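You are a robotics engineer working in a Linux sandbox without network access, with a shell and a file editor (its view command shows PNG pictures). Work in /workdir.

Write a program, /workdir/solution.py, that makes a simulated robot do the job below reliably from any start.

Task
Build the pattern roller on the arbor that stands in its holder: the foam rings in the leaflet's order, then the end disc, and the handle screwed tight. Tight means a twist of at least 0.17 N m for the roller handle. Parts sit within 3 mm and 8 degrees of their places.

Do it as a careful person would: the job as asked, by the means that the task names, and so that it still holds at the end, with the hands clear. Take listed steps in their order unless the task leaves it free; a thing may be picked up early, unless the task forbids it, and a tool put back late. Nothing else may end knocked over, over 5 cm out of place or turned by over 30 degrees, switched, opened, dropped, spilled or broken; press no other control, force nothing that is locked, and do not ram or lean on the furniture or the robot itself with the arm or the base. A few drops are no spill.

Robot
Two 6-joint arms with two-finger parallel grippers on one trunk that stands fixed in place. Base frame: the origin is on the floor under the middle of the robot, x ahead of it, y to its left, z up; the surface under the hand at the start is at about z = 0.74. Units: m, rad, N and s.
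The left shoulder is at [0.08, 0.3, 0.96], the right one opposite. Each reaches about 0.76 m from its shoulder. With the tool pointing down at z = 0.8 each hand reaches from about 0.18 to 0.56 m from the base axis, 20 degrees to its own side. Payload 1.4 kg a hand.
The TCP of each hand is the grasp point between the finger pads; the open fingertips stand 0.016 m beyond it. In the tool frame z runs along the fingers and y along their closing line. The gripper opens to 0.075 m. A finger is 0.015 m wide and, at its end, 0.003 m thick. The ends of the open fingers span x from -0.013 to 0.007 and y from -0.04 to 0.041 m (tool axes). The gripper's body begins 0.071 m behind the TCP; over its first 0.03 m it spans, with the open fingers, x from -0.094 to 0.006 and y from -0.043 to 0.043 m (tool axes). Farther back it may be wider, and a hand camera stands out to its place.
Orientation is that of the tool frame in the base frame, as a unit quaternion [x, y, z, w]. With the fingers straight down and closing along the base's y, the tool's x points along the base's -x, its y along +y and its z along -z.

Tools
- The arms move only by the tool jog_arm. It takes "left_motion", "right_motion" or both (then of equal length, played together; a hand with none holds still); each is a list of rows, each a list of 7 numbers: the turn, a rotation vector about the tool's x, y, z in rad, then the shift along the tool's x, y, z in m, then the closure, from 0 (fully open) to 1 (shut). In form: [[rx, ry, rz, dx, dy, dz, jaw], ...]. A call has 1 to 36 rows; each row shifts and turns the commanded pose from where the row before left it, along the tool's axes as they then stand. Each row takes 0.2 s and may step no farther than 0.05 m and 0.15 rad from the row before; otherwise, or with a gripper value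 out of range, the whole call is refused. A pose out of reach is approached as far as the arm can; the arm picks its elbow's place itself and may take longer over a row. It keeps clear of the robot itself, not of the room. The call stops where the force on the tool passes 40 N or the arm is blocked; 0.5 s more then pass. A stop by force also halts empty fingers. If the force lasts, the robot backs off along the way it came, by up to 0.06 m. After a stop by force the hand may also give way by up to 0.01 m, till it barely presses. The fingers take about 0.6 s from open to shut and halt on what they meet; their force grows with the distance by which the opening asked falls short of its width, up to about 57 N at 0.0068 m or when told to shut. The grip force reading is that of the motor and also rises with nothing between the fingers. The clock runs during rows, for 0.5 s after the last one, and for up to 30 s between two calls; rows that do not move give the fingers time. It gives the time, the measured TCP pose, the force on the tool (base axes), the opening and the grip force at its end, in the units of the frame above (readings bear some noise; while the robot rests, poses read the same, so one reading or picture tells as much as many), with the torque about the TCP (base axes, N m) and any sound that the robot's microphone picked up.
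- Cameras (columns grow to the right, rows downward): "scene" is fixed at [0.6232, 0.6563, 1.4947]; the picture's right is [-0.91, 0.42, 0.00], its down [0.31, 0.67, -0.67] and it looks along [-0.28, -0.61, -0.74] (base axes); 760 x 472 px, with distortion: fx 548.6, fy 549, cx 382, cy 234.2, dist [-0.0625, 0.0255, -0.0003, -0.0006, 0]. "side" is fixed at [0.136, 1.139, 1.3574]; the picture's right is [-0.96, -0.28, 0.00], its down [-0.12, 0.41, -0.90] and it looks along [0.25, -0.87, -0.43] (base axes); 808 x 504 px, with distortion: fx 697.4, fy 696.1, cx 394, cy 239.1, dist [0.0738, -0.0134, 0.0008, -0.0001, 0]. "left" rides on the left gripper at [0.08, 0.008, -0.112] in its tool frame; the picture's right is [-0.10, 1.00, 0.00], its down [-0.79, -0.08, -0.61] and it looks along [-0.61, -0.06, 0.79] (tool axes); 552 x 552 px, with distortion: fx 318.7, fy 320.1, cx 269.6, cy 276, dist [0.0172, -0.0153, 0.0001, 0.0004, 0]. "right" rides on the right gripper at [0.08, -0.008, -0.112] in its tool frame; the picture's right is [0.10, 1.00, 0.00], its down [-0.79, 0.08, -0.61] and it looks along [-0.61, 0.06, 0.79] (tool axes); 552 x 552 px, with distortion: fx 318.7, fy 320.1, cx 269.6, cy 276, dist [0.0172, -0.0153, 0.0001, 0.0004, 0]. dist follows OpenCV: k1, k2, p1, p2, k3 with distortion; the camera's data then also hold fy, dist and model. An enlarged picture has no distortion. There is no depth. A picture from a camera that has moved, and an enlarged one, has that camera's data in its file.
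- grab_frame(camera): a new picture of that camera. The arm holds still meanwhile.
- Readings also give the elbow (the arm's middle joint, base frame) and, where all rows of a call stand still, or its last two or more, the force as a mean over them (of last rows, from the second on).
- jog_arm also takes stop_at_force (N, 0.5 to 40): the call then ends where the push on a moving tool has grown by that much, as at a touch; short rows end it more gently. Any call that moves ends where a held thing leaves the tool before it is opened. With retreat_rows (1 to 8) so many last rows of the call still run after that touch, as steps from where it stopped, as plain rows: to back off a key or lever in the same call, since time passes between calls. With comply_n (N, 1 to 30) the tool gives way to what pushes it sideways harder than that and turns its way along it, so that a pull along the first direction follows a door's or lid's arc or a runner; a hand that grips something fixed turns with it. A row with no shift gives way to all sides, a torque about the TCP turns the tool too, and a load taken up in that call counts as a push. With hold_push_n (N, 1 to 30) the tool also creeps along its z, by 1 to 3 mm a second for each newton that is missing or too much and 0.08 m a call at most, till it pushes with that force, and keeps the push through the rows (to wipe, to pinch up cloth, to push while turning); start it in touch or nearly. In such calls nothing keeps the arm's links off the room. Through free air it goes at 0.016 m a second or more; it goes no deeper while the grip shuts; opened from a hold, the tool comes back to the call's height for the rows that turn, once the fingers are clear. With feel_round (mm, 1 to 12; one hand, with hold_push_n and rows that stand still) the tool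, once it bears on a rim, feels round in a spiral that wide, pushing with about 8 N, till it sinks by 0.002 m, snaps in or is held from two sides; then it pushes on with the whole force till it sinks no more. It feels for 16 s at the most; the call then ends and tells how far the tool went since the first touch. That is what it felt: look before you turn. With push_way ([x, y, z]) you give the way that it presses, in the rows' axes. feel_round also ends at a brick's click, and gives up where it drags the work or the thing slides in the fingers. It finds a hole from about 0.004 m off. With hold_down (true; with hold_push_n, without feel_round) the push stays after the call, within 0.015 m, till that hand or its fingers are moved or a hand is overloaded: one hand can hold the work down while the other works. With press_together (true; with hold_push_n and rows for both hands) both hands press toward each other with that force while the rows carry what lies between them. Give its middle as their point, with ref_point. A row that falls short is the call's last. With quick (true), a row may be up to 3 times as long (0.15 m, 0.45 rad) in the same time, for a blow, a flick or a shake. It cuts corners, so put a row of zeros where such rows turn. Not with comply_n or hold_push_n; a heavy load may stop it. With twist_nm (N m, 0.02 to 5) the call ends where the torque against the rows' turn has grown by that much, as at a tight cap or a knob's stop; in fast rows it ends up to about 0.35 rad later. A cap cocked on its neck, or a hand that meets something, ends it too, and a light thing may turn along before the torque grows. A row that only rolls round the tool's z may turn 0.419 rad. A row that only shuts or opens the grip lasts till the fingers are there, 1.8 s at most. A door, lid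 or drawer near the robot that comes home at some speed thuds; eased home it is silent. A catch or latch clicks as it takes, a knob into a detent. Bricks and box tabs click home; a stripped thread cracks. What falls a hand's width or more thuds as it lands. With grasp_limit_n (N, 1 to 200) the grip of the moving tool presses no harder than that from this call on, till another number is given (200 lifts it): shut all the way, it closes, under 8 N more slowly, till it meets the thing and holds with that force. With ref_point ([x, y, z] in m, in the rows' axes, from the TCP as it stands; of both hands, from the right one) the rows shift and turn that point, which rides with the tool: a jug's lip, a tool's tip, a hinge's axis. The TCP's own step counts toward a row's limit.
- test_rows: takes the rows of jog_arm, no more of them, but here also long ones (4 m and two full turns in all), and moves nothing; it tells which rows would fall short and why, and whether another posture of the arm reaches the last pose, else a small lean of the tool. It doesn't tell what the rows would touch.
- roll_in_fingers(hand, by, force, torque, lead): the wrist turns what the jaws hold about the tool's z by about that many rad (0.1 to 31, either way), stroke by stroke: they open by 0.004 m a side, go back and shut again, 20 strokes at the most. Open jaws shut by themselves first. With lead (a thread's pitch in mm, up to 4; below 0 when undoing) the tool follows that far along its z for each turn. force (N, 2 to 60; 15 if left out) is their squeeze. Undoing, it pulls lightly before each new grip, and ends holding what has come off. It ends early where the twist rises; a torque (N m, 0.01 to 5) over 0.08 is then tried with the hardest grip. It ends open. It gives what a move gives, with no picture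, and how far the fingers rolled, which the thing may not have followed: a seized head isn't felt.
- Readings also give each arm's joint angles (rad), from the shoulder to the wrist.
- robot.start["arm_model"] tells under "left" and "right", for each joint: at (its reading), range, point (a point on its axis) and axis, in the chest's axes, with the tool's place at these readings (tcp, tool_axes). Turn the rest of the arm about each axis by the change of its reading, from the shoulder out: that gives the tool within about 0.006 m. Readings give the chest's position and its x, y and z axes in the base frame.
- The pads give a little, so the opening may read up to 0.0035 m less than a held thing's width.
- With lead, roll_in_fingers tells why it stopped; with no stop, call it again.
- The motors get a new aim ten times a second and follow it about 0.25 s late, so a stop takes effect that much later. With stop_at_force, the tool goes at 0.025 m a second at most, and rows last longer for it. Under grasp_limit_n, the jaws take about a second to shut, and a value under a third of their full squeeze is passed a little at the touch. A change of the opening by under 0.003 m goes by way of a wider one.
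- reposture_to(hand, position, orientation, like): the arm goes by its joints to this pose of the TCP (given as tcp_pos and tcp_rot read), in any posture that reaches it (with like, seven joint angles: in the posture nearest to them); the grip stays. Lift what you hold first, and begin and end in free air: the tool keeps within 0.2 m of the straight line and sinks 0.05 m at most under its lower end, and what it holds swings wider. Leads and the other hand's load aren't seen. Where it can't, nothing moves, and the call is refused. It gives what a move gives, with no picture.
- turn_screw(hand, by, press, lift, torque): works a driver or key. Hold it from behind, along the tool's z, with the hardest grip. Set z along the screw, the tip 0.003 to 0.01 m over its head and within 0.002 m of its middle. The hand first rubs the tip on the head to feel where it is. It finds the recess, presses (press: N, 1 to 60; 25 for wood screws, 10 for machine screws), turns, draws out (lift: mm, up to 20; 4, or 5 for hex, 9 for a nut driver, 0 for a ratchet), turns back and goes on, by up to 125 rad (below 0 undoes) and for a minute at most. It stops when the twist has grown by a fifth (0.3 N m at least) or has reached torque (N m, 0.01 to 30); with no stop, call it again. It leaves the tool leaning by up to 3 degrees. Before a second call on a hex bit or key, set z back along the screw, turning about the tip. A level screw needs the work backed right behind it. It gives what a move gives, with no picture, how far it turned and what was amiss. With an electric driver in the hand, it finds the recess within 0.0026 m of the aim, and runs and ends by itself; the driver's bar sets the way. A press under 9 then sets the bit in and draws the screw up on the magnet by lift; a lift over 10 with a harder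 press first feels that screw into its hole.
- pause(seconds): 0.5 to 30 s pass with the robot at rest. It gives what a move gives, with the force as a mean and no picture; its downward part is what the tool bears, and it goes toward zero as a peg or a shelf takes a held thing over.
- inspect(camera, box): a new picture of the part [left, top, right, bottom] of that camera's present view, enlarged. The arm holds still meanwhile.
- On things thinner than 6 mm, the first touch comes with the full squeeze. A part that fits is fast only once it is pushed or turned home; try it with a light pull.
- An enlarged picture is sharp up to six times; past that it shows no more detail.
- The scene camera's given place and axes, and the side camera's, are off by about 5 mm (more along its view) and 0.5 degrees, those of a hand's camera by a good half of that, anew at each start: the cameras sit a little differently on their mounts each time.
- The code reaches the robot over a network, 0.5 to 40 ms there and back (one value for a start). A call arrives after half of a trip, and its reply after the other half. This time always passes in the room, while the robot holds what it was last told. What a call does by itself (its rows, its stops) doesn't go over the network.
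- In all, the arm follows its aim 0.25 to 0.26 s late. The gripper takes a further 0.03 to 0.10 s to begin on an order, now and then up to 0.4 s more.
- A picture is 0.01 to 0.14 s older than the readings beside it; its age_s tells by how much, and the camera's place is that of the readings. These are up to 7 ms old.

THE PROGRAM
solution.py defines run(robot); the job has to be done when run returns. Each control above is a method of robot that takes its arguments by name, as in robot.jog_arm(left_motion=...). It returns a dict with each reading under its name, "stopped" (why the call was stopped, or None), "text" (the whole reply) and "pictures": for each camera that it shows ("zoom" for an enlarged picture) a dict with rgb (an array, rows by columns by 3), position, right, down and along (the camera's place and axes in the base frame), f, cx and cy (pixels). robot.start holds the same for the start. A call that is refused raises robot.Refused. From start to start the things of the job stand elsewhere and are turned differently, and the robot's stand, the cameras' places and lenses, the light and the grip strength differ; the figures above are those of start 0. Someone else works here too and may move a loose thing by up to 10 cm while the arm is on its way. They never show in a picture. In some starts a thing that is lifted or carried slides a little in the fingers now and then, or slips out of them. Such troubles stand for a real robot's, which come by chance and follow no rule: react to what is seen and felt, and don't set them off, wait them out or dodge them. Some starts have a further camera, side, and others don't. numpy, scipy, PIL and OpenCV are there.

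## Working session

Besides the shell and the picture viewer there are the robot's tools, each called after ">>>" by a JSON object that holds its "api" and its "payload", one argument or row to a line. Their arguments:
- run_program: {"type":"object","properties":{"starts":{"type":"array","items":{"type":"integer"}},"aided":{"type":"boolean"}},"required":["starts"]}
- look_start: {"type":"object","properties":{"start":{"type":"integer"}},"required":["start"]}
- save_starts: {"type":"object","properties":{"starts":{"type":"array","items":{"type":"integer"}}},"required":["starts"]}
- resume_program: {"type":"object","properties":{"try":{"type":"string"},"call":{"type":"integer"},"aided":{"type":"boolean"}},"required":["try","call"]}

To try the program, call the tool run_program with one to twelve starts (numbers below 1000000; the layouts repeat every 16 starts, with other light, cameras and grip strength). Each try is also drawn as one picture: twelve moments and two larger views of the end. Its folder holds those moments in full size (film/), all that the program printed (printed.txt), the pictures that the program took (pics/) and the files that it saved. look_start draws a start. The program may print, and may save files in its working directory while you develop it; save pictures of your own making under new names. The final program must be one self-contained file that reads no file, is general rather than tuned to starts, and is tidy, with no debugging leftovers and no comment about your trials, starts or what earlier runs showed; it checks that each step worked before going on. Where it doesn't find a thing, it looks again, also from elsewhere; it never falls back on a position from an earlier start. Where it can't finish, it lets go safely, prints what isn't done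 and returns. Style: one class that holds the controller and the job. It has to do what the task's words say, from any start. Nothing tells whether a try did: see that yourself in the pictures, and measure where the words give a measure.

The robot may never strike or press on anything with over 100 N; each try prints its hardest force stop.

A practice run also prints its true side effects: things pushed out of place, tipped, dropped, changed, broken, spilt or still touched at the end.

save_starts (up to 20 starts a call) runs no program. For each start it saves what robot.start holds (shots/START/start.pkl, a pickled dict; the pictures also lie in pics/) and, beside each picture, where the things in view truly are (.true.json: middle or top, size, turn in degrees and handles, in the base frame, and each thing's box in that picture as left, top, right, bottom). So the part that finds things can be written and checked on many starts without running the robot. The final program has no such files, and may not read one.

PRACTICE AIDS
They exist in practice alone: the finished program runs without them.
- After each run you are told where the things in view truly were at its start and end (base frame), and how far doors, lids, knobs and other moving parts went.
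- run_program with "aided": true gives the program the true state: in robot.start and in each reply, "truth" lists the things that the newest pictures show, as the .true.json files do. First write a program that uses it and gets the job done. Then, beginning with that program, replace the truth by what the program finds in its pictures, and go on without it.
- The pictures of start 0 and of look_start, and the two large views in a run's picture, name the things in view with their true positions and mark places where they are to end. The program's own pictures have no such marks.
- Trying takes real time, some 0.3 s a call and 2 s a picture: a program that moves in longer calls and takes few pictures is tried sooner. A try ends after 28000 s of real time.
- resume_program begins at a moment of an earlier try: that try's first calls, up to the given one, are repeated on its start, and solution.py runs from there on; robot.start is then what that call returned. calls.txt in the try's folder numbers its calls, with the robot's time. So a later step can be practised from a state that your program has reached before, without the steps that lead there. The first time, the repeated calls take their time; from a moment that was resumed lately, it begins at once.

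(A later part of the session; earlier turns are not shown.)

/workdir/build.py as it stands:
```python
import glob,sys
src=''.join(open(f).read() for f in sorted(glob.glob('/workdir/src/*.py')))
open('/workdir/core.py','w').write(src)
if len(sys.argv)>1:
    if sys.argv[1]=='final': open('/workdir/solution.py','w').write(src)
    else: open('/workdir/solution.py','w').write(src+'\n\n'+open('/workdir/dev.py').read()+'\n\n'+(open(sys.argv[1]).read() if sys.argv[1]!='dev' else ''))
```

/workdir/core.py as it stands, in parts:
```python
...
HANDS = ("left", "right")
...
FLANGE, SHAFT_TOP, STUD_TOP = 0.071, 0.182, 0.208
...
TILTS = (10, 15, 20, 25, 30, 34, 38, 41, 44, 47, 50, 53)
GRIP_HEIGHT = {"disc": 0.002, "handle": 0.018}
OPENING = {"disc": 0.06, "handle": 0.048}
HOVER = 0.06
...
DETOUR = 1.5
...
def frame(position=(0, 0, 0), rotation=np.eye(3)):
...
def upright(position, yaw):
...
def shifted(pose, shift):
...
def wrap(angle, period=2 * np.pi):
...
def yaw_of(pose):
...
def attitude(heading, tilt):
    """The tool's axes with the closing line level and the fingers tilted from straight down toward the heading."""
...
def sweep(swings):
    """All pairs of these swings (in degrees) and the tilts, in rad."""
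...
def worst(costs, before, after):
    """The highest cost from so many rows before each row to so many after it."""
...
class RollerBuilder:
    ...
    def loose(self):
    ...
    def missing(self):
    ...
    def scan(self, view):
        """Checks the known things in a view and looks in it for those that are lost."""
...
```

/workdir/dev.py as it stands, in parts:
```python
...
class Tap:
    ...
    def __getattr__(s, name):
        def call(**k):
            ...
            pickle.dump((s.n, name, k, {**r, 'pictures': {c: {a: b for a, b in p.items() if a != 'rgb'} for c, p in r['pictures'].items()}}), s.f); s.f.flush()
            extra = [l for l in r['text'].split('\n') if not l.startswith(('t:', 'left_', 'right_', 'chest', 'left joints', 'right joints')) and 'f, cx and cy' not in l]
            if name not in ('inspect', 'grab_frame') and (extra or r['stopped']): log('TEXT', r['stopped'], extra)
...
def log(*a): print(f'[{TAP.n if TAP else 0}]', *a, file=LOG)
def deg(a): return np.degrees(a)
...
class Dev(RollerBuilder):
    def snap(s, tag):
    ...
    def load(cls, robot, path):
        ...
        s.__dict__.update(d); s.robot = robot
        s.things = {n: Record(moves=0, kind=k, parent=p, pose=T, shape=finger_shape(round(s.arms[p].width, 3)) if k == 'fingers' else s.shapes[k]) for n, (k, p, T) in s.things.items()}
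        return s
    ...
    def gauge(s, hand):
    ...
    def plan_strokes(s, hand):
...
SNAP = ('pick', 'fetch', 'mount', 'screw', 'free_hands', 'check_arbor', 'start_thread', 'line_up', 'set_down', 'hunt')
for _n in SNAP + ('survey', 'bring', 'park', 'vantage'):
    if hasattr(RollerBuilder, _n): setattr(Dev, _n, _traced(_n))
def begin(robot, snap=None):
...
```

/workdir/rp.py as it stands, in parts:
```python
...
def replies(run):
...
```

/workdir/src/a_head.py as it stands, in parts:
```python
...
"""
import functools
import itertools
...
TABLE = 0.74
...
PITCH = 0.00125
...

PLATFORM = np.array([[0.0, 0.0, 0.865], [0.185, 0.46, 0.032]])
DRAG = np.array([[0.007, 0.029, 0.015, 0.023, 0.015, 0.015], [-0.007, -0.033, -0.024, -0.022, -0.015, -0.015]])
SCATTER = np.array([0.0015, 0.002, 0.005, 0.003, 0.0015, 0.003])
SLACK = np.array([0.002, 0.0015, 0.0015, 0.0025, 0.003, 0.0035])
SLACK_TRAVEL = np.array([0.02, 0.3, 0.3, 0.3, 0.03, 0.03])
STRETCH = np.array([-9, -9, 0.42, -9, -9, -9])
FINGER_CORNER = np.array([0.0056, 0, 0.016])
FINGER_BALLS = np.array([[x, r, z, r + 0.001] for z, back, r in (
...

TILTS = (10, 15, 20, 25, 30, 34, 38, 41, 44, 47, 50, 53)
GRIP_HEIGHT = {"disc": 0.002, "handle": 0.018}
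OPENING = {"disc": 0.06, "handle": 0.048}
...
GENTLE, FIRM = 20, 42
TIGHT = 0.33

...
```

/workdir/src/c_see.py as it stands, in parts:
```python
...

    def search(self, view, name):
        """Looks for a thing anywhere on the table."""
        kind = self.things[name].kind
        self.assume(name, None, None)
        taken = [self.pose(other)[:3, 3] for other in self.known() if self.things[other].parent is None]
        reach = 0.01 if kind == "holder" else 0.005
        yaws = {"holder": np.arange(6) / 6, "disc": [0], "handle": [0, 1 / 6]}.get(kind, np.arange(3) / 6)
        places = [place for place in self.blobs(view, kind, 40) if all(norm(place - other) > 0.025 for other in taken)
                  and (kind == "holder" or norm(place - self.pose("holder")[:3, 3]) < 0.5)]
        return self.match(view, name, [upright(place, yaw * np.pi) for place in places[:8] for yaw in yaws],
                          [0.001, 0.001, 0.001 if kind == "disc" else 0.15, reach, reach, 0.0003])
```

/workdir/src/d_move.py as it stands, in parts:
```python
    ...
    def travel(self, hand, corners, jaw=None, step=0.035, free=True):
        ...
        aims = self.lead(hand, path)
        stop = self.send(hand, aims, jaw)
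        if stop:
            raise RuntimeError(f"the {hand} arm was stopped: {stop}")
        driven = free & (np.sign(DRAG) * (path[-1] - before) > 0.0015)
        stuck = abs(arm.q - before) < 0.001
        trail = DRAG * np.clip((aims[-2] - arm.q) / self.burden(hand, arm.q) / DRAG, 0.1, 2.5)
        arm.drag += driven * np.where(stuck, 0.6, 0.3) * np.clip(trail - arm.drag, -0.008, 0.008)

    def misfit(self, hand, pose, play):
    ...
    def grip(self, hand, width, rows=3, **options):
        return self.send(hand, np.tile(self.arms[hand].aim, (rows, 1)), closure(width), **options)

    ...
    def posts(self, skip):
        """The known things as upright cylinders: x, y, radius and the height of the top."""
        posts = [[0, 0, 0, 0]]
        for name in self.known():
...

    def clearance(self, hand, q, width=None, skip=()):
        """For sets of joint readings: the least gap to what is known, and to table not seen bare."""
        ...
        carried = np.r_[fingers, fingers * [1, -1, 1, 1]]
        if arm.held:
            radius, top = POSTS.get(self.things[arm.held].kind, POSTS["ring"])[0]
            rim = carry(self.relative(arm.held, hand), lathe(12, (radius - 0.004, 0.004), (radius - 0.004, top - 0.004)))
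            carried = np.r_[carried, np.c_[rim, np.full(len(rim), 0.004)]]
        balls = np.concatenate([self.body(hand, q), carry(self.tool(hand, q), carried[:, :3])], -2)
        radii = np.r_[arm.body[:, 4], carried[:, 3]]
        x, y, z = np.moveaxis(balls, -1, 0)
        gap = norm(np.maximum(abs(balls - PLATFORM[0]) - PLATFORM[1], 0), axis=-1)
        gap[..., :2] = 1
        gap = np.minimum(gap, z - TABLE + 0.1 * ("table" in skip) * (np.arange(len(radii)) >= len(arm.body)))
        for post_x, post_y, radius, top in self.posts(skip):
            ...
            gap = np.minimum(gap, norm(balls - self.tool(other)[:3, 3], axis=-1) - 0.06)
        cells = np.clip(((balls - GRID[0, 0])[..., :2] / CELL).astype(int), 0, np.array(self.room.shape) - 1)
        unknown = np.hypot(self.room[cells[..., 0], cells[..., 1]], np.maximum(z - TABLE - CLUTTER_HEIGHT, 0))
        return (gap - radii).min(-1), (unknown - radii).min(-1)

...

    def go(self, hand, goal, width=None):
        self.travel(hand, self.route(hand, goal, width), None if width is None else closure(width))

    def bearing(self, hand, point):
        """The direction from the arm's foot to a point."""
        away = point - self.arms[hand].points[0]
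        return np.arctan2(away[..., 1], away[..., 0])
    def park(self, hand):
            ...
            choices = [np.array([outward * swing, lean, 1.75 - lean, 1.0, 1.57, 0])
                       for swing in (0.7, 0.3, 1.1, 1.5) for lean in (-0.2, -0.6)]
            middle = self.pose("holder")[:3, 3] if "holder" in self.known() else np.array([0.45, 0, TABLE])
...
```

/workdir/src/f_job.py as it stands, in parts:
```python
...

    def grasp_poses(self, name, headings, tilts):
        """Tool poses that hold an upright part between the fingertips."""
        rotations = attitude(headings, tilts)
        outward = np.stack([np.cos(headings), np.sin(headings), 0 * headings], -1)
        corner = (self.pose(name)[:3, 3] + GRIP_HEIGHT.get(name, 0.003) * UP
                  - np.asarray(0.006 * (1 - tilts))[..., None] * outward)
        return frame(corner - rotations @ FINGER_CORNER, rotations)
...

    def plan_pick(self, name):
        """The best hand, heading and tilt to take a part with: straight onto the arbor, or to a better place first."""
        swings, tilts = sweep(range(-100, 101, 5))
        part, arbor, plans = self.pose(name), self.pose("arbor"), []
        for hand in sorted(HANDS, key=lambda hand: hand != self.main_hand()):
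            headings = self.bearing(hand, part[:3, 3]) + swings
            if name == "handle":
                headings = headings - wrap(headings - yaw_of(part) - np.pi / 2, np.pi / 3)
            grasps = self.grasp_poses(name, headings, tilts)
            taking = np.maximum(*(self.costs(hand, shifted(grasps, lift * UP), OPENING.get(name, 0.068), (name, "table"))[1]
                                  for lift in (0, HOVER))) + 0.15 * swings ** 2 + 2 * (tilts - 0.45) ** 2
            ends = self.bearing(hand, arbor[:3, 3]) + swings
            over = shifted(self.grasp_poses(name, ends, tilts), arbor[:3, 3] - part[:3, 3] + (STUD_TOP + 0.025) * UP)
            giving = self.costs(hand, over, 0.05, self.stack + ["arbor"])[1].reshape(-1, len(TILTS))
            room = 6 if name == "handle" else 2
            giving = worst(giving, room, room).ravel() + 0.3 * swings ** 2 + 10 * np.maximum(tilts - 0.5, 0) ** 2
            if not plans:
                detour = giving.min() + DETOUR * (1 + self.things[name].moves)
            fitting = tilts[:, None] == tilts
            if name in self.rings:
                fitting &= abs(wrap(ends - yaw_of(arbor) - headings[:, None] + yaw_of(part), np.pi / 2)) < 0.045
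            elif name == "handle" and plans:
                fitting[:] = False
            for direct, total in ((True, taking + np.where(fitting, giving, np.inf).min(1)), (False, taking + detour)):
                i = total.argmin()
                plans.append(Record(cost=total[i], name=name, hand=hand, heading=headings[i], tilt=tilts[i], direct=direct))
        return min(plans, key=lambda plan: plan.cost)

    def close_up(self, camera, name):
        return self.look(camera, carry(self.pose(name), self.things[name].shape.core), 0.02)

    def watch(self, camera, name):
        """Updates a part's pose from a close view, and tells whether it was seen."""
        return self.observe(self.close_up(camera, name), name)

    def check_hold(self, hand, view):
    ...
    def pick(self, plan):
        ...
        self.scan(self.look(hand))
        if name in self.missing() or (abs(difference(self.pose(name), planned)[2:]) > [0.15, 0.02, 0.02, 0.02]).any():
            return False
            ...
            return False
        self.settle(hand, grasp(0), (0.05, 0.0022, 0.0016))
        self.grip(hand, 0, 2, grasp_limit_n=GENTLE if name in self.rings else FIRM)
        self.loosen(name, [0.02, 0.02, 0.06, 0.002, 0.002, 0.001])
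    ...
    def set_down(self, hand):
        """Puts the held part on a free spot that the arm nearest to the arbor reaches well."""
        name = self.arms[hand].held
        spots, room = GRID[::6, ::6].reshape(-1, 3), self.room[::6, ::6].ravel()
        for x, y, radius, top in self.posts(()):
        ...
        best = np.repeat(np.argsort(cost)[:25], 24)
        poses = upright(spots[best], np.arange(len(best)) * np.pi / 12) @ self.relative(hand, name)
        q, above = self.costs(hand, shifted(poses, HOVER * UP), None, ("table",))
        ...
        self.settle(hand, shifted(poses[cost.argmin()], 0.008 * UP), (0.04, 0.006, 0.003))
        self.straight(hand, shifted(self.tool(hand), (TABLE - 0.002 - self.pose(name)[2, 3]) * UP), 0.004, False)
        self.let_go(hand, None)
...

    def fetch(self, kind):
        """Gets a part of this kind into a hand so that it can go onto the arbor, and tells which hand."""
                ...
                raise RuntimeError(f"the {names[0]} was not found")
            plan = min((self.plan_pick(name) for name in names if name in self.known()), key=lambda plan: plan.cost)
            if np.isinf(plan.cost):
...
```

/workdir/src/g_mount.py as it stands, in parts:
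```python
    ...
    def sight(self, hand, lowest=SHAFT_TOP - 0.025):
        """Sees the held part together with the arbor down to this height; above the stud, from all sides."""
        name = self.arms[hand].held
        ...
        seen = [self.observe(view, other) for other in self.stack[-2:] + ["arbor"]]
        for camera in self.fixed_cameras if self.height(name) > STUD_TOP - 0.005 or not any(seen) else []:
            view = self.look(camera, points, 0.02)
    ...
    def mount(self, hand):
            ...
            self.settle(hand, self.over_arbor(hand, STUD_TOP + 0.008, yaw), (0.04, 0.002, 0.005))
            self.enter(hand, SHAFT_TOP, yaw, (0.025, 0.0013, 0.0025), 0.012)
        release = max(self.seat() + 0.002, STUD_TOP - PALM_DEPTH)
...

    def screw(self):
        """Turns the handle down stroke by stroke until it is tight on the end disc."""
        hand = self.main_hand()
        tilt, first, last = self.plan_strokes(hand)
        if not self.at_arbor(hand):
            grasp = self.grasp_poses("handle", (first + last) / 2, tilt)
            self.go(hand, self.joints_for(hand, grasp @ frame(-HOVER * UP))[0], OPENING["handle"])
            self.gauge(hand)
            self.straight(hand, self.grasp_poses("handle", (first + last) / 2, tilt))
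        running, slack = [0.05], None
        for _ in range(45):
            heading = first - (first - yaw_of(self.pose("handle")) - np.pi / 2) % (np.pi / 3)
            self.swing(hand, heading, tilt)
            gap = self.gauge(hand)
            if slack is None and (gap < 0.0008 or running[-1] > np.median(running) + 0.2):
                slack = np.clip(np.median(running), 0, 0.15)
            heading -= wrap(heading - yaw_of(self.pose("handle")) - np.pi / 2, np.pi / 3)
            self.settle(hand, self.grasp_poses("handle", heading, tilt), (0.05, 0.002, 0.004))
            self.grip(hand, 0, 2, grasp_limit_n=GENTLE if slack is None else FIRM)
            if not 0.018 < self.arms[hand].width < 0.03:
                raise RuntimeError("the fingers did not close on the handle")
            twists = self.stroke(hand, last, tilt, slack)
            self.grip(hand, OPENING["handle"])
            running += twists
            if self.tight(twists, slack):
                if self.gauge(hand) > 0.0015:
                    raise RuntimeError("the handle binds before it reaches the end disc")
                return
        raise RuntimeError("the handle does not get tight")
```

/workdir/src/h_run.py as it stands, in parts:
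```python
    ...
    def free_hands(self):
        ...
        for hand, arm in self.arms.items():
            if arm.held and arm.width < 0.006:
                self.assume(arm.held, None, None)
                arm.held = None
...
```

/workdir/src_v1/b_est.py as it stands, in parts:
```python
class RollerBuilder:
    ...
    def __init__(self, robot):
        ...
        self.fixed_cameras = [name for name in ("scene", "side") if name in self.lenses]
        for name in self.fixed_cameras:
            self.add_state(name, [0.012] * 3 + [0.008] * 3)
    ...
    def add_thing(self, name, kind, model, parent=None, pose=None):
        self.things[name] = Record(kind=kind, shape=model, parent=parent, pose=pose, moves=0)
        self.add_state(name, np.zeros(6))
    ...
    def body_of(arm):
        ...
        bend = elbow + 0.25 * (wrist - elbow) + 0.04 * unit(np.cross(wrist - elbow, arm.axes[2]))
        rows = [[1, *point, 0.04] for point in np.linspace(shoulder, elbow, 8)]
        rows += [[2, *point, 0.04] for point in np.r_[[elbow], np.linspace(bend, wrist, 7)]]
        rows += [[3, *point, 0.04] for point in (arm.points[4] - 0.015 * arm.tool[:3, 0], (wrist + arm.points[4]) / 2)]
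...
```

View /workdir/tmp/m.png

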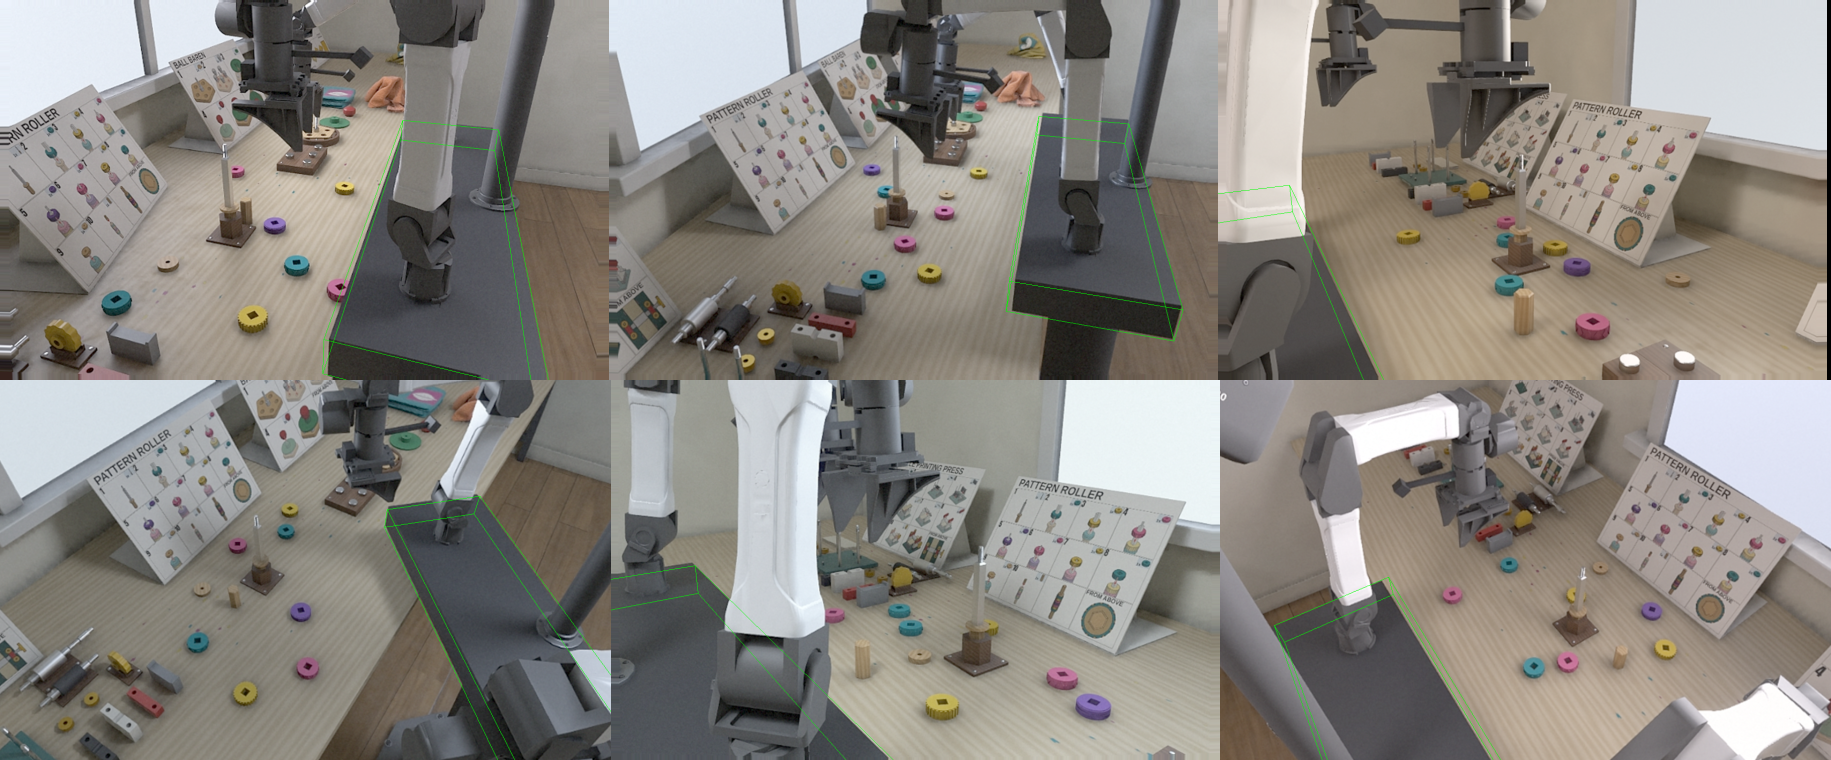

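```bash
cd /workdir && cp -r src src_v2 && python3 - <<'E'
from sub import *
sub('a_head.py',
'PLATFORM = np.array([[0.0, 0.0, 0.865], [0.185, 0.46, 0.032]])',
'PLATFORM = np.array([[0.04, 0.0, 0.822], [0.135, 0.438, 0.038]])\nMAST = (-0.048, 0.0, 0.04, 2.0)',
'SLACK = np.array(', 'ASTRAY = np.array([0.011, 0.02, 0.028, 0.022, 0.016, 0.018])\nSLACK = np.array(',
'FINGER_CORNER = np.array([0.0056, 0, 0.016])', 'PAD = np.array([-0.001, 0, 0.0105])',
'TILTS = (10, 15, 20, 25, 30, 34, 38, 41, 44, 47, 50, 53)', 'TILTS = (-25, -12, 0, 10, 15, 20, 25, 30, 34, 38, 41, 44, 47, 50, 53)',
'GRIP_HEIGHT = {"disc": 0.002, "handle": 0.018}', 'GRIP_HEIGHT = {"disc": 0.01, "handle": 0.026}',
'TIGHT = 0.33', 'TIGHT = 0.24')
sub('b_est.py','pose=pose, moves=0)','pose=pose, moves=0, fallen=False)')
meth('d_move.py','send','''
    def rows(self, hand, aims):
        """The rows that take the commanded pose through the poses of these joint angles."""
        arm = self.arms[hand]
        poses = self.forward(hand, np.vstack([arm.aim, aims]))[0]
        return {hand + "_motion": np.c_[difference(inv(poses[:-1]) @ poses[1:], np.eye(4)), np.full(len(aims), arm.jaw)].tolist()}

    def send(self, hand, aims, jaw=None, **options):
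        arm = self.arms[hand]
        arm.jaw = arm.jaw if jaw is None else jaw
        aims = self.subdivide(hand, [arm.aim, *aims], 0.047, 0.14)
        for first in range(0, len(aims), 36):
            self.read(self.robot.jog_arm(**self.rows(hand, aims[first:first + 36]), **options))
            arm.aim = aims[first:first + 36][-1]
            if self.reply["stopped"] or "out of reach" in self.reply["text"]:
                arm.aim = arm.q
                raise RuntimeError(f"the {hand} arm fell short: {self.reply['stopped'] or 'out of reach'}")

    def anchor(self, hand):
        """Rows are relative, so one that falls short shifts all later ones. This sets the commanded pose anew."""
        aim = self.arms[hand].aim
        pose = self.forward(hand, aim)[0]
        with contextlib.suppress(self.robot.Refused):
            self.read(self.robot.reposture_to(hand=hand, position=pose[:3, 3].tolist(), like=np.insert(aim, 2, 0).tolist(),
                                              orientation=Rotation.from_matrix(pose[:3, :3]).as_quat().tolist()))
''')
sub('a_head.py','import functools','import contextlib\nimport functools')
sub('d_move.py','''        stop = self.send(hand, aims, jaw)
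        if stop:
            raise RuntimeError(f"the {hand} arm was stopped: {stop}")
''','''        self.send(hand, aims, jaw)
''',
'''np.clip(trail - arm.drag, -0.008, 0.008)
''','''np.clip(trail - arm.drag, -0.008, 0.008)
''',
'        return self.send(hand, np.tile(','        self.send(hand, np.tile(',
'        posts = [[0, 0, 0, 0]]','        posts = [MAST]',
'for lean in (-0.2, -0.6)]','for lean in (-0.2, -0.4)]')
meth('d_move.py','go','''
    def go(self, hand, goal, width=None):
        self.travel(hand, self.route(hand, goal, width), None if width is None else closure(width))
        if (abs(self.arms[hand].q - goal) > ASTRAY).any():
            self.anchor(hand)
''')
sub('d_move.py','''        balls = np.concatenate([self.body(hand, q), carry(self.tool(hand, q), carried[:, :3])], -2)
        radii = np.r_[arm.body[:, 4], carried[:, 3]]
        x, y, z = np.moveaxis(balls, -1, 0)
        gap = norm(np.maximum(abs(balls - PLATFORM[0]) - PLATFORM[1], 0), axis=-1)
        gap[..., :2] = 1
''','''        tool, upper = self.tool(hand, q), np.count_nonzero(arm.body[:, 0] < 2)
        balls = np.concatenate([self.body(hand, q), carry(tool, carried[:, :3])], -2)
        radii = np.r_[arm.body[:, 4], carried[:, 3]]
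        x, y, z = np.moveaxis(balls, -1, 0)
        reckoned = carry(self.forward(hand, q)[0] @ inv(tool), balls)
        gap = norm(np.maximum(abs([balls, reckoned] - PLATFORM[0]) - PLATFORM[1], 0), axis=-1).min(0)
        gap[..., :upper] = 1
        in_hand = np.r_[arm.body[:, 0] == 5, np.ones(len(carried), bool)]
        for i in range(upper):
            gap = np.minimum(gap, norm(balls - balls[..., i, None, :], axis=-1) - radii[i] - 0.01 + ~in_hand)
''')
sub('b_est.py','''        rows = [[1, *point, 0.04] for point in np.linspace(shoulder, elbow, 8)]
''','''        rows = [[0, *arm.points[0] - depth * UP, 0.04] for depth in (0, 0.04)]
        rows += [[1, *point, 0.04] for point in np.linspace(shoulder, elbow, 8)]
''')
E
grep -n "self.grip(" src/*.py; python3 - <<'E'
from rp import *
R=replies((13,7))
for n in R:
    r=R[n][3]
    if not isinstance(r,str) and r.get('stopped'): print(n,r['stopped'])
E
```

```text
src/f_job.py:88:        self.grip(hand, 0, 2, grasp_limit_n=GENTLE if name in self.rings else FIRM)
src/f_job.py:99:        self.grip(hand, OPENING.get(arm.held, 0.068))
src/g_mount.py:178:            self.grip(hand, 0, 2, grasp_limit_n=GENTLE if slack is None else FIRM)
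src/g_mount.py:182:            self.grip(hand, OPENING["handle"])
src/h_run.py:9:            self.grip(hand, 0.06)
1579 stopped in row 3 (right hand): the force on the tool passed its limit at 40 N (the readings are from after the stop); the commanded pose is now the measured one
1944 stopped in row 3 (right hand): the force on the tool passed its limit at 50 N (the readings are from after the stop); the commanded pose is now the measured one
```

```bash
cd /workdir && python3 - <<'E'
from sub import *
sub('d_move.py','''                arm.aim = arm.q
                raise''','''                arm.aim = arm.q
                self.anchor(hand)
                raise''')
meth('f_job.py','grasp_poses','''
    def grasp_poses(self, name, headings, tilts):
        """Tool poses that hold a part between the fingertips."""
        rotations = attitude(headings, tilts)
        return frame(carry(self.pose(name), GRIP_HEIGHT.get(name, 0.011) * UP)[0] - rotations @ PAD, rotations)
''')
meth('f_job.py','plan_pick','''
    def plan_pick(self, name):
        """The best hand, heading and tilt to take a part with: straight onto the arbor, or to a better place first.

        A part that lies on its side is taken along its axis; the hand's tilt changes by a right angle as it is set upright.
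        """
        swings, tilts = sweep(range(-100, 101, 5))
        part, arbor, plans = self.pose(name), self.pose("arbor"), []
        lying, axis = part[2, 2] < 0.7, np.arctan2(part[1, 2], part[0, 2])
        for hand in sorted(HANDS, key=lambda hand: hand != self.main_hand()):
            headings = self.bearing(hand, part[:3, 3]) + swings
            if lying:
                headings = headings - wrap(headings - axis, np.pi)
            elif name == "handle":
                headings = headings - wrap(headings - yaw_of(part) - np.pi / 2, np.pi / 3)
            grasps, held_tilts = self.grasp_poses(name, headings, tilts), tilts + lying * np.pi / 2 * np.cos(headings - axis)
            taking = np.maximum(*(self.costs(hand, shifted(grasps, lift * UP), OPENING.get(name, 0.068), (name, "table"))[1]
                                  for lift in (0, HOVER))) + 0.15 * swings ** 2 + 2 * (tilts - 0.45) ** 2
            ends, end_tilts = self.bearing(hand, arbor[:3, 3]) + swings, tilts + lying * np.pi / 2
            over = frame(arbor[:3, 3] + (STUD_TOP + 0.025 + GRIP_HEIGHT.get(name, 0.011)) * UP, attitude(ends, end_tilts))
            giving = self.costs(hand, over @ frame(-PAD), 0.05, self.stack + ["arbor"])[1].reshape(-1, len(TILTS))
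            room = 6 if name == "handle" else 2
            giving = worst(giving, room, room).ravel() + 0.3 * swings ** 2 + 10 * np.maximum(tilts - 0.5, 0) ** 2
            if not plans:
                detour = min(giving.min(), 5) + DETOUR * (1 + self.things[name].moves) + np.where(abs(held_tilts) > 0.93, np.inf, 0)
            fitting = abs(held_tilts[:, None] - end_tilts) < 0.01
            if name in self.rings:
                fitting &= abs(wrap(ends - yaw_of(arbor) - headings[:, None] + yaw_of(part), np.pi / 2)) < 0.045
            fitting &= not (plans if name == "handle" else lying)
            for direct, total in ((True, taking + np.where(fitting, giving, np.inf).min(1)),
                                  (False, taking + detour + 10 * lying * held_tilts ** 2)):
                i = total.argmin()
                plans.append(Record(cost=total[i], name=name, hand=hand, heading=headings[i], tilt=tilts[i], direct=direct))
        return min(plans, key=lambda plan: plan.cost)
''')
E
python3 build.py; cat t_scene.py | head -30; cat draw.py
```

```text
from core import *
import pickle,json,time,sys,draw
from mont import mont
np.set_printoptions(precision=1,suppress=True,linewidth=200)
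ims=[]
for s in map(int,sys.argv[1:]):
    st=pickle.load(open(f'shots/{s}/start.pkl','rb')); t0=time.time()
    b=RollerBuilder(Record(start=st)); v=b.develop('scene',st['pictures']['scene']); T=json.load(open(f'shots/{s}/pics/000_scene.true.json'))['things']; out=[]
    for n in ['holder']+[n for n in b.things if 'ring' in n]+['disc','handle']:
        if not b.search(v,n):
            out.append(n[:4]+' MISS')
            if n=='holder': break
            continue
        if n=='holder': b.assume('arbor','holder',np.eye(4),[.004,.004,.01,.0003,.0003,.0002])
        f=b.fit(v,n); p=b.pose(n); k={'holder':'arbor','handle':'roller handle'}.get(n,b.things[n].kind)
        e=min([norm(p[:2,3]-t['centre'][:2]) for t in T if k in t['name']]); out.append(f'{n[:4]} {f.match:.2f} {e*1e3:.0f}')
        if n in('holder','disc','handle') or n[-1]=='1': ims.append(draw.crop(b,v,n,f,220))
    print(s,' | '.join(out),'%.1fs'%(time.time()-t0))
mont(ims[:21],'tmp/m.png',7,220)
import numpy as np,cv2
def overlay(b,view,name,pose,im=None,k=1):
    if im is None: im=cv2.resize(view.rgb[...,::-1],None,fx=k,fy=k,interpolation=cv2.INTER_CUBIC)
    line=b.outline(view,b.things[name].shape,pose,b.screens(view.camera,name),260)
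    if len(line.pixels)==0: return im,line
    off,cl=b.edges_near(view,line,0,3); m=(cl*np.exp(-.5*(off/.8)**2)).max(1)
    for p,w in zip(line.pixels,m): cv2.circle(im,tuple(np.round(((p+.5)*k-.5)).astype(int).tolist()),1 if view.f*k/pose[2,3]>3500 else 0,(0,255,0) if w>.35 else (0,0,255),-1)
    return im,line
def crop(b,view,name,fit,size=260,text=''):
    line=b.outline(view,b.things[name].shape,fit.pose,b.screens(view.camera,name),260)
    lo,hi=line.pixels.min(0),line.pixels.max(0); s=max(hi-lo)*1.25; k=size/s; o=(lo+hi)/2-s/2
    im=cv2.warpAffine(view.rgb[...,::-1],np.array([[k,0,-o[0]*k],[0,k,-o[1]*k]]),(size,size),flags=cv2.INTER_CUBIC)
    im=np.clip((im/255.)**0.75*280,0,255).astype(np.uint8)
    off,cl=b.edges_near(view,line,0,3); m=(cl*np.exp(-.5*(off/.8)**2)).max(1)
    for p,w in zip(line.pixels,m): cv2.circle(im,tuple(np.round((p-o)*k).astype(int).tolist()),1 if size>300 else 0,(0,255,0) if w>.35 else (0,0,255),-1)
    cv2.putText(im,f'{text} m{fit.match:.2f} c{fit.colour:.1f} o{fit.odd:.0f} s{fit.share:.1f}',(2,12),0,0.42,(0,255,255),1)
    return im
```

```bash
cd /workdir && python3 - <<'E'
from sub import *
sub('b_est.py','fallen=False','touched=False')
sub('dev.py','Record(moves=0,','Record(moves=0, touched=False,'); sub('rp.py','Record(moves=0,','Record(moves=0,touched=False,')
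sub('f_job.py','''                detour = min(giving.min(), 5) + DETOUR * (1 + self.things[name].moves) + np.where(abs(held_tilts) > 0.93, np.inf, 0)
''','''                detour = np.nan_to_num(giving.min(), posinf=0) + DETOUR * (1 + self.things[name].moves)
''','''            for direct, total in ((True, taking + np.where(fitting, giving, np.inf).min(1)),
                                  (False, taking + detour + 10 * lying * held_tilts ** 2)):
''','''            setting = np.where(abs(held_tilts) > 0.93, np.inf, detour + 10 * lying * held_tilts ** 2)
            for direct, total in ((True, taking + np.where(fitting, giving, np.inf).min(1)), (False, taking + setting)):
''',
'''        self.settle(hand, grasp(0), (0.05, 0.0022, 0.0016))
''','''        self.things[name].touched = True
        self.settle(hand, grasp(0), (0.05, 0.0022, 0.0016))
''',
'(abs(difference(self.pose(name), planned)[2:]) > [0.15, 0.02, 0.02, 0.02]).any()',
'(abs(difference(self.pose(name), planned)) > [0.5, 0.5, 0.15, 0.02, 0.02, 0.02]).any()',
'''        name = self.arms[hand].held
        spots, room''','''        arm, name = self.arms[hand], self.arms[hand].held
        heights = carry(inv(self.pose(name)), self.body(hand, arm.q))[:, 2] - arm.body[:, 4]
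        drop = max(0, 0.008 - heights[arm.body[:, 0] == 5].min())
        spots, room''',
'poses = upright(spots[best], np','poses = upright(spots[best] + drop * UP, np',
'(TABLE - 0.002 - self.pose(name)[2, 3])','(TABLE + drop - 0.002 - self.pose(name)[2, 3])',
'''            plan = min((self.plan_pick''','''            if kind == "handle" and self.pose(kind)[2, 2] < 0.7 and not self.find_bore():
                continue
            plan = min((self.plan_pick''',
'''    def fetch(self, kind):''','''    def find_bore(self):
        """Looks at one end of the lying handle to learn which end has the bore. False if it is not seen lying."""
        pose = self.pose("handle")
        swings = {hand: wrap(np.arctan2(pose[1, 2], pose[0, 2]) - self.bearing(hand, pose[:3, 3]), np.pi) for hand in HANDS}
        hand = min(HANDS, key=lambda hand: abs(swings[hand]) + 3 * norm(pose[:3, 3] - self.arms[hand].points[0]))
        self.park(HANDS[hand == "left"])
        self.vantage(hand, pose[:3, 3], 0.22, swings[hand], 0.75)
        self.scan(self.look(hand))
        if "handle" in self.missing() or self.pose("handle")[2, 2] > 0.7:
            return False
        view = self.close_up(hand, "handle")
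        if not self.observe(view, "handle"):
            return False
        pose = inv(self.eye(hand)) @ self.pose("handle")
        top = pose[:3, 2] @ pose[:3, 3] < 0
        pixels = self.project(view, carry(pose, lathe(12, (0.002, top * HANDLE_HEIGHT), (0.0075, top * HANDLE_HEIGHT))))
        middle, rim = cv2.remap(view.rgb, pixels.reshape(2, 12, 2).astype(np.float32), None, cv2.INTER_LINEAR).mean((1, 2))
        if top == (middle < 0.75 * rim):
            self.assume("handle", None, self.pose("handle") @ frame(HANDLE_HEIGHT * UP, turn([np.pi, 0, 0])),
                        [0.01, 0.01, 0.03, 0.003, 0.003, 0.001])
        return True

    def fetch(self, kind):''')
meth('c_see.py','search','''
    def search(self, view, name):
        """Looks for a thing anywhere on the table; one that may have fallen, also askew and on its side."""
        kind = self.things[name].kind
        self.assume(name, None, None)
        taken = [self.pose(other)[:3, 3] for other in self.known() if self.things[other].parent is None]
        reach = 0.01 if kind == "holder" else 0.005
        yaws = {"holder": np.arange(6) / 6, "disc": [0], "handle": [0, 1 / 6]}.get(kind, np.arange(3) / 6)
        places = [place for place in self.blobs(view, kind, 40) if all(norm(place - other) > 0.025 for other in taken)
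                  and (kind == "holder" or norm(place - self.pose("holder")[:3, 3]) < 0.5)]
        if self.match(view, name, [upright(place, yaw * np.pi) for place in places[:8] for yaw in yaws],
                      [0.001, 0.001, 0.001 if kind == "disc" else 0.15, reach, reach, 0.0003]):
            return True
        if not (self.things[name].touched or (name == "handle" and self.stack)):
            return False
        radius, height = POSTS.get(kind, POSTS["ring"])[0]
        side = frame([-height / 2, 0, radius - 0.0015], turn([0, np.pi / 2, 0]))
        poses = [upright(0.005 * UP, yaw * np.pi) for yaw in yaws] + list(upright(0 * UP, np.radians(range(90, 270, 20))) @ side)
        places = [place for place in places if self.room_at(place) > 0.01]
        return self.match(view, name, [shifted(pose, place) for place in places[:4] for pose in poses],
                          [0.05, 0.05, 0.15, 0.012, 0.012, 0.002] if name == "handle" else [0.2] * 3 + [0.008, 0.008, 0.003])
''')
sub('d_move.py','''        cells = np.clip(((balls - GRID[0, 0])[..., :2] / CELL).astype(int), 0, np.array(self.room.shape) - 1)
        unknown = np.hypot(self.room[cells[..., 0], cells[..., 1]], np''','''        unknown = np.hypot(self.room_at(balls), np''',
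'''    def clearance(self''','''    def room_at(self, points):
        cells = np.clip(((points - GRID[0, 0])[..., :2] / CELL).astype(int), 0, np.array(self.room.shape) - 1)
        return self.room[cells[..., 0], cells[..., 1]]

    def clearance(self''')
sub('h_run.py','''            if arm.held and arm.width < 0.006:
''','''            if arm.held:
                self.grip(hand, 0, 6)
            if arm.held and arm.width < 0.006:
''')
sub('g_mount.py','down to this height; above the stud, from all sides."""','down to this height, from all sides."""',
'self.fixed_cameras if self.height(name) > STUD_TOP - 0.005 or not any(seen) else []:','self.fixed_cameras:',
'(0.025, 0.0013, 0.0025), 0.012)','(0.025, 0.0011, 0.0025), 0.02)')
meth('g_mount.py','stroke','''
    def take_handle(self, hand, heading, tilt, force):
        """Grips the handle across the flats nearest to this heading, and tells the gap under it."""
        def squared():
            return heading - wrap(heading - yaw_of(self.pose("handle")) - np.pi / 2, np.pi / 3)

        heading = squared()
        self.swing(hand, heading, tilt)
        gap = self.gauge(hand)
        self.settle(hand, self.grasp_poses("handle", squared(), tilt), (0.05, 0.002, 0.004))
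        self.grip(hand, 0, 2, grasp_limit_n=force)
        if not 0.018 < self.arms[hand].width < 0.03:
            raise RuntimeError("the fingers did not close on the handle")
        return gap

    def twist(self, hand, heading, tilt, push=0.0015):
        """Turns the gripped handle to a heading and gives the torque that it takes."""
        start, handle = self.heading(hand), self.things["handle"]
        self.swing(hand, heading, tilt, push)
        turned = wrap(self.heading(hand) - start)
        handle.pose = handle.pose @ upright(turned / (2 * np.pi) * PITCH * UP, turned)
        return self.reply[hand + "_ft_torque"][2]
''')
meth('g_mount.py','tight','')
meth('g_mount.py','screw','''
    def screw(self):
        """Turns the handle down stroke by stroke, in short steps near the end, until it is tight on the end disc."""
        hand = self.main_hand()
        tilt, first, last = self.plan_strokes(hand)
        if not self.at_arbor(hand):
            grasp = self.grasp_poses("handle", (first + last) / 2, tilt)
            self.park(HANDS[hand == "left"])
            self.go(hand, self.joints_for(hand, grasp @ frame(-HOVER * UP))[0], OPENING["handle"])
            self.gauge(hand)
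            self.straight(hand, self.grasp_poses("handle", (first + last) / 2, tilt))
        torques, gap = [0.03] * 3, np.inf
        for _ in range(70):
            goal = TIGHT + np.clip(np.median(torques), 0, 0.15)
            rising = torques[-1] > goal - 0.1
            gap = self.take_handle(hand, first - np.pi / 6, tilt, FIRM if rising or gap < 0.0015 else GENTLE)
            heading = last + wrap(self.heading(hand) - last)
            while heading > last + 0.03 and min(torques[-2:]) < goal:
                step = np.clip(goal - max(torques[-3:]), 0.05, 0.25) if rising or gap < 0.0008 else np.pi
                heading = max(last, heading - step)
                torques.append(self.twist(hand, heading, tilt))
            if min(torques[-2:]) >= goal:
                break
            self.grip(hand, OPENING["handle"])
        else:
            raise RuntimeError("the handle does not get tight")
        self.twist(hand, self.heading(hand) + EASE, tilt)
        self.grip(hand, OPENING["handle"])
        if self.gauge(hand) > 0.0015:
            self.unscrew(hand, tilt, first, last)
            raise RuntimeError("the handle binds before it reaches the end disc")

    def unscrew(self, hand, tilt, first, last):
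        """Turns the handle back by most of a turn, so that a crossed thread can take anew."""
        for _ in range(3):
            self.take_handle(hand, last + np.pi / 6, tilt, FIRM)
            self.twist(hand, first, tilt, 0.0003)
            self.grip(hand, OPENING["handle"])
''')
sub('a_head.py','TIGHT = 0.24','TIGHT = 0.24\nEASE = 0.07')
s=open('dev.py').read()
import re
s=re.sub(r"    def stroke\(s.*?return t\n","""    def twist(s, hand, *a, **k):
        h = s.heading(hand); t = super().twist(hand, *a, **k); log('STROKE %.0f -> %.0f' % (deg(h), deg(s.heading(hand))), t, s.reply[hand + '_contact_force'], s.arms[hand].width); return t
""",s,flags=re.S)
s=s.replace("('survey', 'bring', 'park', 'vantage')","('survey', 'bring', 'park', 'vantage', 'anchor', 'unscrew', 'find_bore')")
s=s.replace("'left joints', 'right joints'))","'left joints', 'right joints', 'stops so far'))")
open('dev.py','w').write(s)
E
python3 build.py; python3 - <<'E'
from rp import *
import time
b=snap((13,4),int(sorted(os.listdir(rundir((13,4))+'/snap'))[-3][:4]))
for h in HANDS: b.arms[h].body=b.body_of(b.arms[h])
for n in b.loose():
    t=time.time(); p=b.plan_pick(n); print(n,b.pose(n)[:2,3]*1e3,p,'%.1f'%(time.time()-t))
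E
```

```text
diamond ring 2 [195.2 212.2] namespace(cost=np.float64(3.567382577197604), name='diamond ring 2', hand='left', heading=np.float64(0.035590813840147506), tilt=np.float64(-0.20943951023931956), direct=False) 0.8
ribbed ring 2 [ 274.1 -171.1] namespace(cost=np.float64(0.042729338563166394), name='ribbed ring 2', hand='left', heading=np.float64(-1.056674966608051), tilt=np.float64(0.3490658503988659), direct=True) 0.9
dotted ring 2 [290.3 168.3] namespace(cost=np.float64(0.11003588245915252), name='dotted ring 2', hand='left', heading=np.float64(-1.2169505050269394), tilt=np.float64(0.4363323129985824), direct=True) 0.8
disc [527.8 235.6] namespace(cost=np.float64(0.00037361133593744077), name='disc', hand='left', heading=np.float64(-0.13660885920610863), tilt=np.float64(0.4363323129985824), direct=True) 0.7
handle [447.4  44.0] namespace(cost=np.float64(2.1103513246276666), name='handle', hand='left', heading=np.float64(0.8644682217242761), tilt=np.float64(0.767944870877505), direct=True) 0.8
```

```bash
cd /workdir && cat > x4.py <<'E'
def run(robot):
    b = begin(robot); b.read(robot.start); rng = np.random.default_rng(1)
    for h in HANDS:
        arm = b.arms[h]; N = 1500
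        pts = np.c_[rng.uniform(0.17, 0.32, N), rng.uniform(-0.45, 0.45, N), rng.uniform(0.75, 0.83, N)]
        sw, tl = rng.uniform(-1.7, 1.7, N), rng.uniform(-0.45, 0.9, N)
        P = frame(pts, attitude(b.bearing(h, pts) + sw, tl)); q, ok = b.joints_for(h, P)
        P2 = shifted(P, [0.06, 0, 0.02]); q2, ok2 = b.joints_for(h, P2)
        gap = b.clearance(h, q, 0.075, ('table', *HANDS))[0]
        idx = np.flatnonzero(ok & ok2 & (gap > -0.012) & (gap < 0.02))[:60]
        for i in idx[np.argsort(gap[idx])]:
            aims = np.r_[np.linspace(arm.aim, q2[i], 4)[1:], [q[i]]]
            t = robot.test_rows(**b.rows(h, aims))['text']
            log(h, '%.0f' % (gap[i] * 1e3), pts[i] * 1e3, deg(np.array([sw[i], tl[i]])), 'ok' if 'every' in t else t[28:130])
E
python3 build.py x4.py
```

```text
(no output)
```

>>> {"api": "run_program", "payload": {
  "starts": [4],
  "aided": true
}}

```text
start 4: the program ran to its end; ended at 2 s after 120 calls; force stops 0; side effects: none; picture: runs/015_start4/film.png
truly, at the start (base frame, m): dotted ring middle [0.549, 0.361, 0.748], turned -112.0 degrees; ribbed ring middle [0.276, -0.171, 0.748], turned 163.0 degrees; diamond pattern ring middle [0.196, 0.212, 0.748], turned -44.0 degrees; striped ring middle [0.381, 0.048, 0.748], turned -137.0 degrees; diamond pattern ring middle [0.58, -0.177, 0.748], turned 94.0 degrees; ribbed ring middle [0.315, 0.324, 0.748], turned -39.0 degrees; dotted ring middle [0.292, 0.169, 0.748], turned -155.0 degrees; end disc middle [0.529, 0.236, 0.745], turned -48.0 degrees; roller handle middle [0.449, 0.045, 0.77], turned 20.0 degrees; ball castor middle [0.4, -0.31, 0.759], turned 90.0 degrees; ball castor middle [0.4, -0.254, 0.759], turned 90.0 degrees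; ball castor middle [0.4, -0.366, 0.759], turned 90.0 degrees; ball castor middle [0.46, -0.282, 0.759], turned 90.0 degrees; ball castor middle [0.46, -0.338, 0.759], turned 90.0 degrees; baren sole middle [0.45, -0.5, 0.784], turned -90.0 degrees; roller arbor middle [0.46, 0.1, 0.847], turned -90.0 degrees
truly, at the end (base frame, m): dotted ring middle [0.549, 0.361, 0.748], turned -112.0 degrees; ribbed ring middle [0.276, -0.171, 0.748], turned 163.0 degrees; diamond pattern ring middle [0.196, 0.212, 0.748], turned -44.0 degrees; striped ring middle [0.381, 0.048, 0.748], turned -137.0 degrees; diamond pattern ring middle [0.58, -0.177, 0.748], turned 94.0 degrees; ribbed ring middle [0.315, 0.324, 0.748], turned -39.0 degrees; dotted ring middle [0.292, 0.169, 0.748], turned -155.0 degrees; end disc middle [0.529, 0.236, 0.745], turned -48.0 degrees; roller handle middle [0.449, 0.045, 0.77], turned 20.0 degrees; ball castor middle [0.4, -0.31, 0.759], turned 90.0 degrees; ball castor middle [0.4, -0.254, 0.759], turned 90.0 degrees; ball castor middle [0.4, -0.366, 0.759], turned 90.0 degrees; ball castor middle [0.46, -0.282, 0.759], turned 90.0 degrees; ball castor middle [0.46, -0.338, 0.759], turned 90.0 degrees; baren sole middle [0.45, -0.5, 0.784], turned -90.0 degrees; roller arbor middle [0.46, 0.1, 0.847], turned -90.0 degrees
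```

```bash
cd /workdir && grep -c ok runs/015_start4/log.txt; grep -v ' ok' runs/015_start4/log.txt | cut -c1-170 | tail -32; grep ' ok' runs/015_start4/log.txt | awk '{printf "%s ", $3}'
```

```text
85
[0] left -11 [ 201.8 -106.1  814.7] [15.8 31.0] row 4 (row 4: the arm would meet the robot's body; short by 0.028 m and 0.0 rad; no clear posture reac
[0] left -11 [203.4 -71.4 813.5] [-14.1  15.3] row 4 (row 4: the arm would meet the robot's body; short by 0.019 m and 0.0 rad; no clear posture reac
[0] left -11 [207.7 142.9 818.9] [-77.1   1.0] row 4 (row 4: the arm would meet the robot's body; short by 0.027 m and 0.0 rad; no clear posture reac
[0] left -11 [191.6 -37.8 810.7] [12.6 -7.6] row 4 (row 4: the arm would meet the robot's body; short by 0.021 m and 0.0 rad; no clear posture reac
[0] left -11 [175.1  -9.8 824.9] [-70.7 -10.2] row 4 (row 4: the arm would meet the robot's body; short by 0.057 m and 0.0 rad; no clear posture reac
[0] left -11 [ 213.2 -153.7  816.7] [-4.0 16.9] row 4 (row 4: the arm would meet the robot's body; short by 0.012 m and 0.0 rad; no clear posture reac
[0] left -11 [184.7 395.6 816.1] [-65.2  16.0] row 4 (row 4: the arm would meet the robot's body; short by 0.021 m and 0.0 rad; no clear posture reac
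[0] left -11 [194.6  23.8 820.0] [-32.1   2.9] row 4 (row 4: the arm would meet the robot's body; short by 0.026 m and 0.0 rad; no clear posture reac
[0] left -11 [212.3 314.4 829.4] [-16.8  19.3] row 4 (row 4: the arm would meet the robot's body; short by 0.017 m and 0.0 rad; no clear posture reac
[0] left -9 [238.0  17.3 783.7] [54.5 19.8] row 4 (row 4: the arm would meet the robot's body; short by 0.024 m and 0.0 rad; no clear posture reac
[0] left -8 [174.8 -66.3 826.0] [-31.6  27.0] row 4 (row 4: the arm would meet the robot's body; short by 0.04 m and 0.0 rad; no clear posture reach
[0] left -7 [208.5 -57.8 829.0] [-23.3  33.1] row 4 (row 4: the arm would meet the robot's body; short by 0.009 m and 0.0 rad; no clear posture reac
[0] left -7 [173.2 352.2 826.0] [-52.6   0.3] row 4 (row 4: the arm would meet the robot's body; short by 0.021 m and 0.0 rad; no clear posture reac
[0] left -7 [192.2 -63.3 827.1] [-74.0  37.0] row 4 (row 4: the arm would meet the robot's body; short by 0.013 m and 0.0 rad; no clear posture reac
[0] left -7 [212.1 143.1 826.2] [-92.7  14.5] row 4 (row 4: the arm would meet the robot's body; short by 0.008 m and 0.0 rad; no clear posture reac
[0] left -3 [266.9  78.1 795.4] [-89.4   4.1] row 4 (row 4: the arm would meet the robot's body; short by 0.004 m and 0.0 rad; no clear posture reac
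[0] right -12 [ 195.2 -114.8  808.5] [68.5 28.3]  row 4 (row 4: the arm would meet the robot's body; short by 0.027 m and 0.0 rad; no clear posture rea
[0] right -11 [177.5 132.1 807.0] [79.8 18.4]  row 3, 4 (row 3: the arm would meet the other arm; short by 0.091 m and 0.419 rad; no clear posture r
[0] right -11 [ 178.4 -133.2  813.4] [-6.5 -0.1]  row 4 (row 4: the arm would meet the robot's body; short by 0.032 m and 0.0 rad; no clear posture rea
[0] right -11 [189.8  37.5 806.0] [ 0.7 14.1]  row 4 (row 4: the arm would meet the robot's body; short by 0.037 m and 0.0 rad; no clear posture rea
[0] right -11 [193.1 -32.1 818.1] [ 9.6 -1.5]  row 4 (row 4: the arm would meet the robot's body; short by 0.025 m and 0.0 rad; no clear posture rea
[0] right -11 [ 211.3 -188.8  809.5] [21.6 27.8]  row 4 (row 4: the arm would meet the robot's body; short by 0.021 m and 0.0 rad; no clear posture rea
[0] right -11 [ 202.7 -377.6  814.8] [-28.1 -11.3]  row 4 (row 4: the arm would meet the robot's body; short by 0.008 m and 0.0 rad; no clear posture rea
[0] right -11 [ 195.2 -182.3  816.9] [64.8 16.2]  row 4 (row 4: the arm would meet the robot's body; short by 0.028 m and 0.0 rad; no clear posture rea
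[0] right -11 [ 185.5 -317.8  779.3] [15.8  0.0]  row 4 (row 4: the arm would meet the robot's body; short by 0.009 m and 0.0 rad; no clear posture rea
[0] right -9 [ 194.4 -248.8  822.7] [59.0 19.8]  row 4 (row 4: the arm would meet the robot's body; short by 0.024 m and 0.0 rad; no clear posture rea
[0] right -9 [ 224.3 -412.0  753.1] [47.0 26.0]  row 4 (row 4: the arm would meet the robot's body; short by 0.027 m and 0.0 rad; no clear posture rea
[0] right -8 [ 175.2 -408.9  823.2] [60.6 -3.7]  row 4 (row 4: the arm would meet the robot's body; short by 0.009 m and 0.0 rad; no clear posture rea
[0] right -7 [178.1   6.8 829.0] [37.3  5.3]  row 4 (row 4: the arm would meet the robot's body; short by 0.041 m and 0.0 rad; no clear posture rea
[0] right -4 [235.3 214.6 785.2] [42.7 34.4]  row 3, 4 (row 3: the arm would meet the other arm; short by 0.085 m and 0.279 rad; no clear posture r
[0] right -4 [278.6  51.6 821.8] [-86.3  33.7]  row 3, 4 (row 3: the arm would meet the other arm; short by 0.014 m and 0.035 rad; no clear posture r
[0] right 6 [316.8  87.7 779.4] [-83.7  22.6]  row 3, 4 (row 3: the arm would meet the other arm; short by 0.009 m and 0.017 rad; no clear posture r
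-11 -7 -6 -6 -6 -6 -5 -4 -3 -1 -1 -0 0 2 2 3 5 5 5 6 7 7 8 8 8 9 11 12 12 12 13 13 13 13 15 15 16 16 16 19 20 -11 -10 -9 -7 -6 -5 -5 -5 -4 -4 -4 -4 -4 -2 -2 -2 -2 -1 0 1 1 4 5 5 5 8 8 9 10 12 12 13 13 13 14 14 15 17 17 18 18 19 19 19 
```

```bash
cd /workdir && python3 build.py dev && rm -rf runs/00[2-9]_* runs/01[0145]_*
```

```text
(no output)
```

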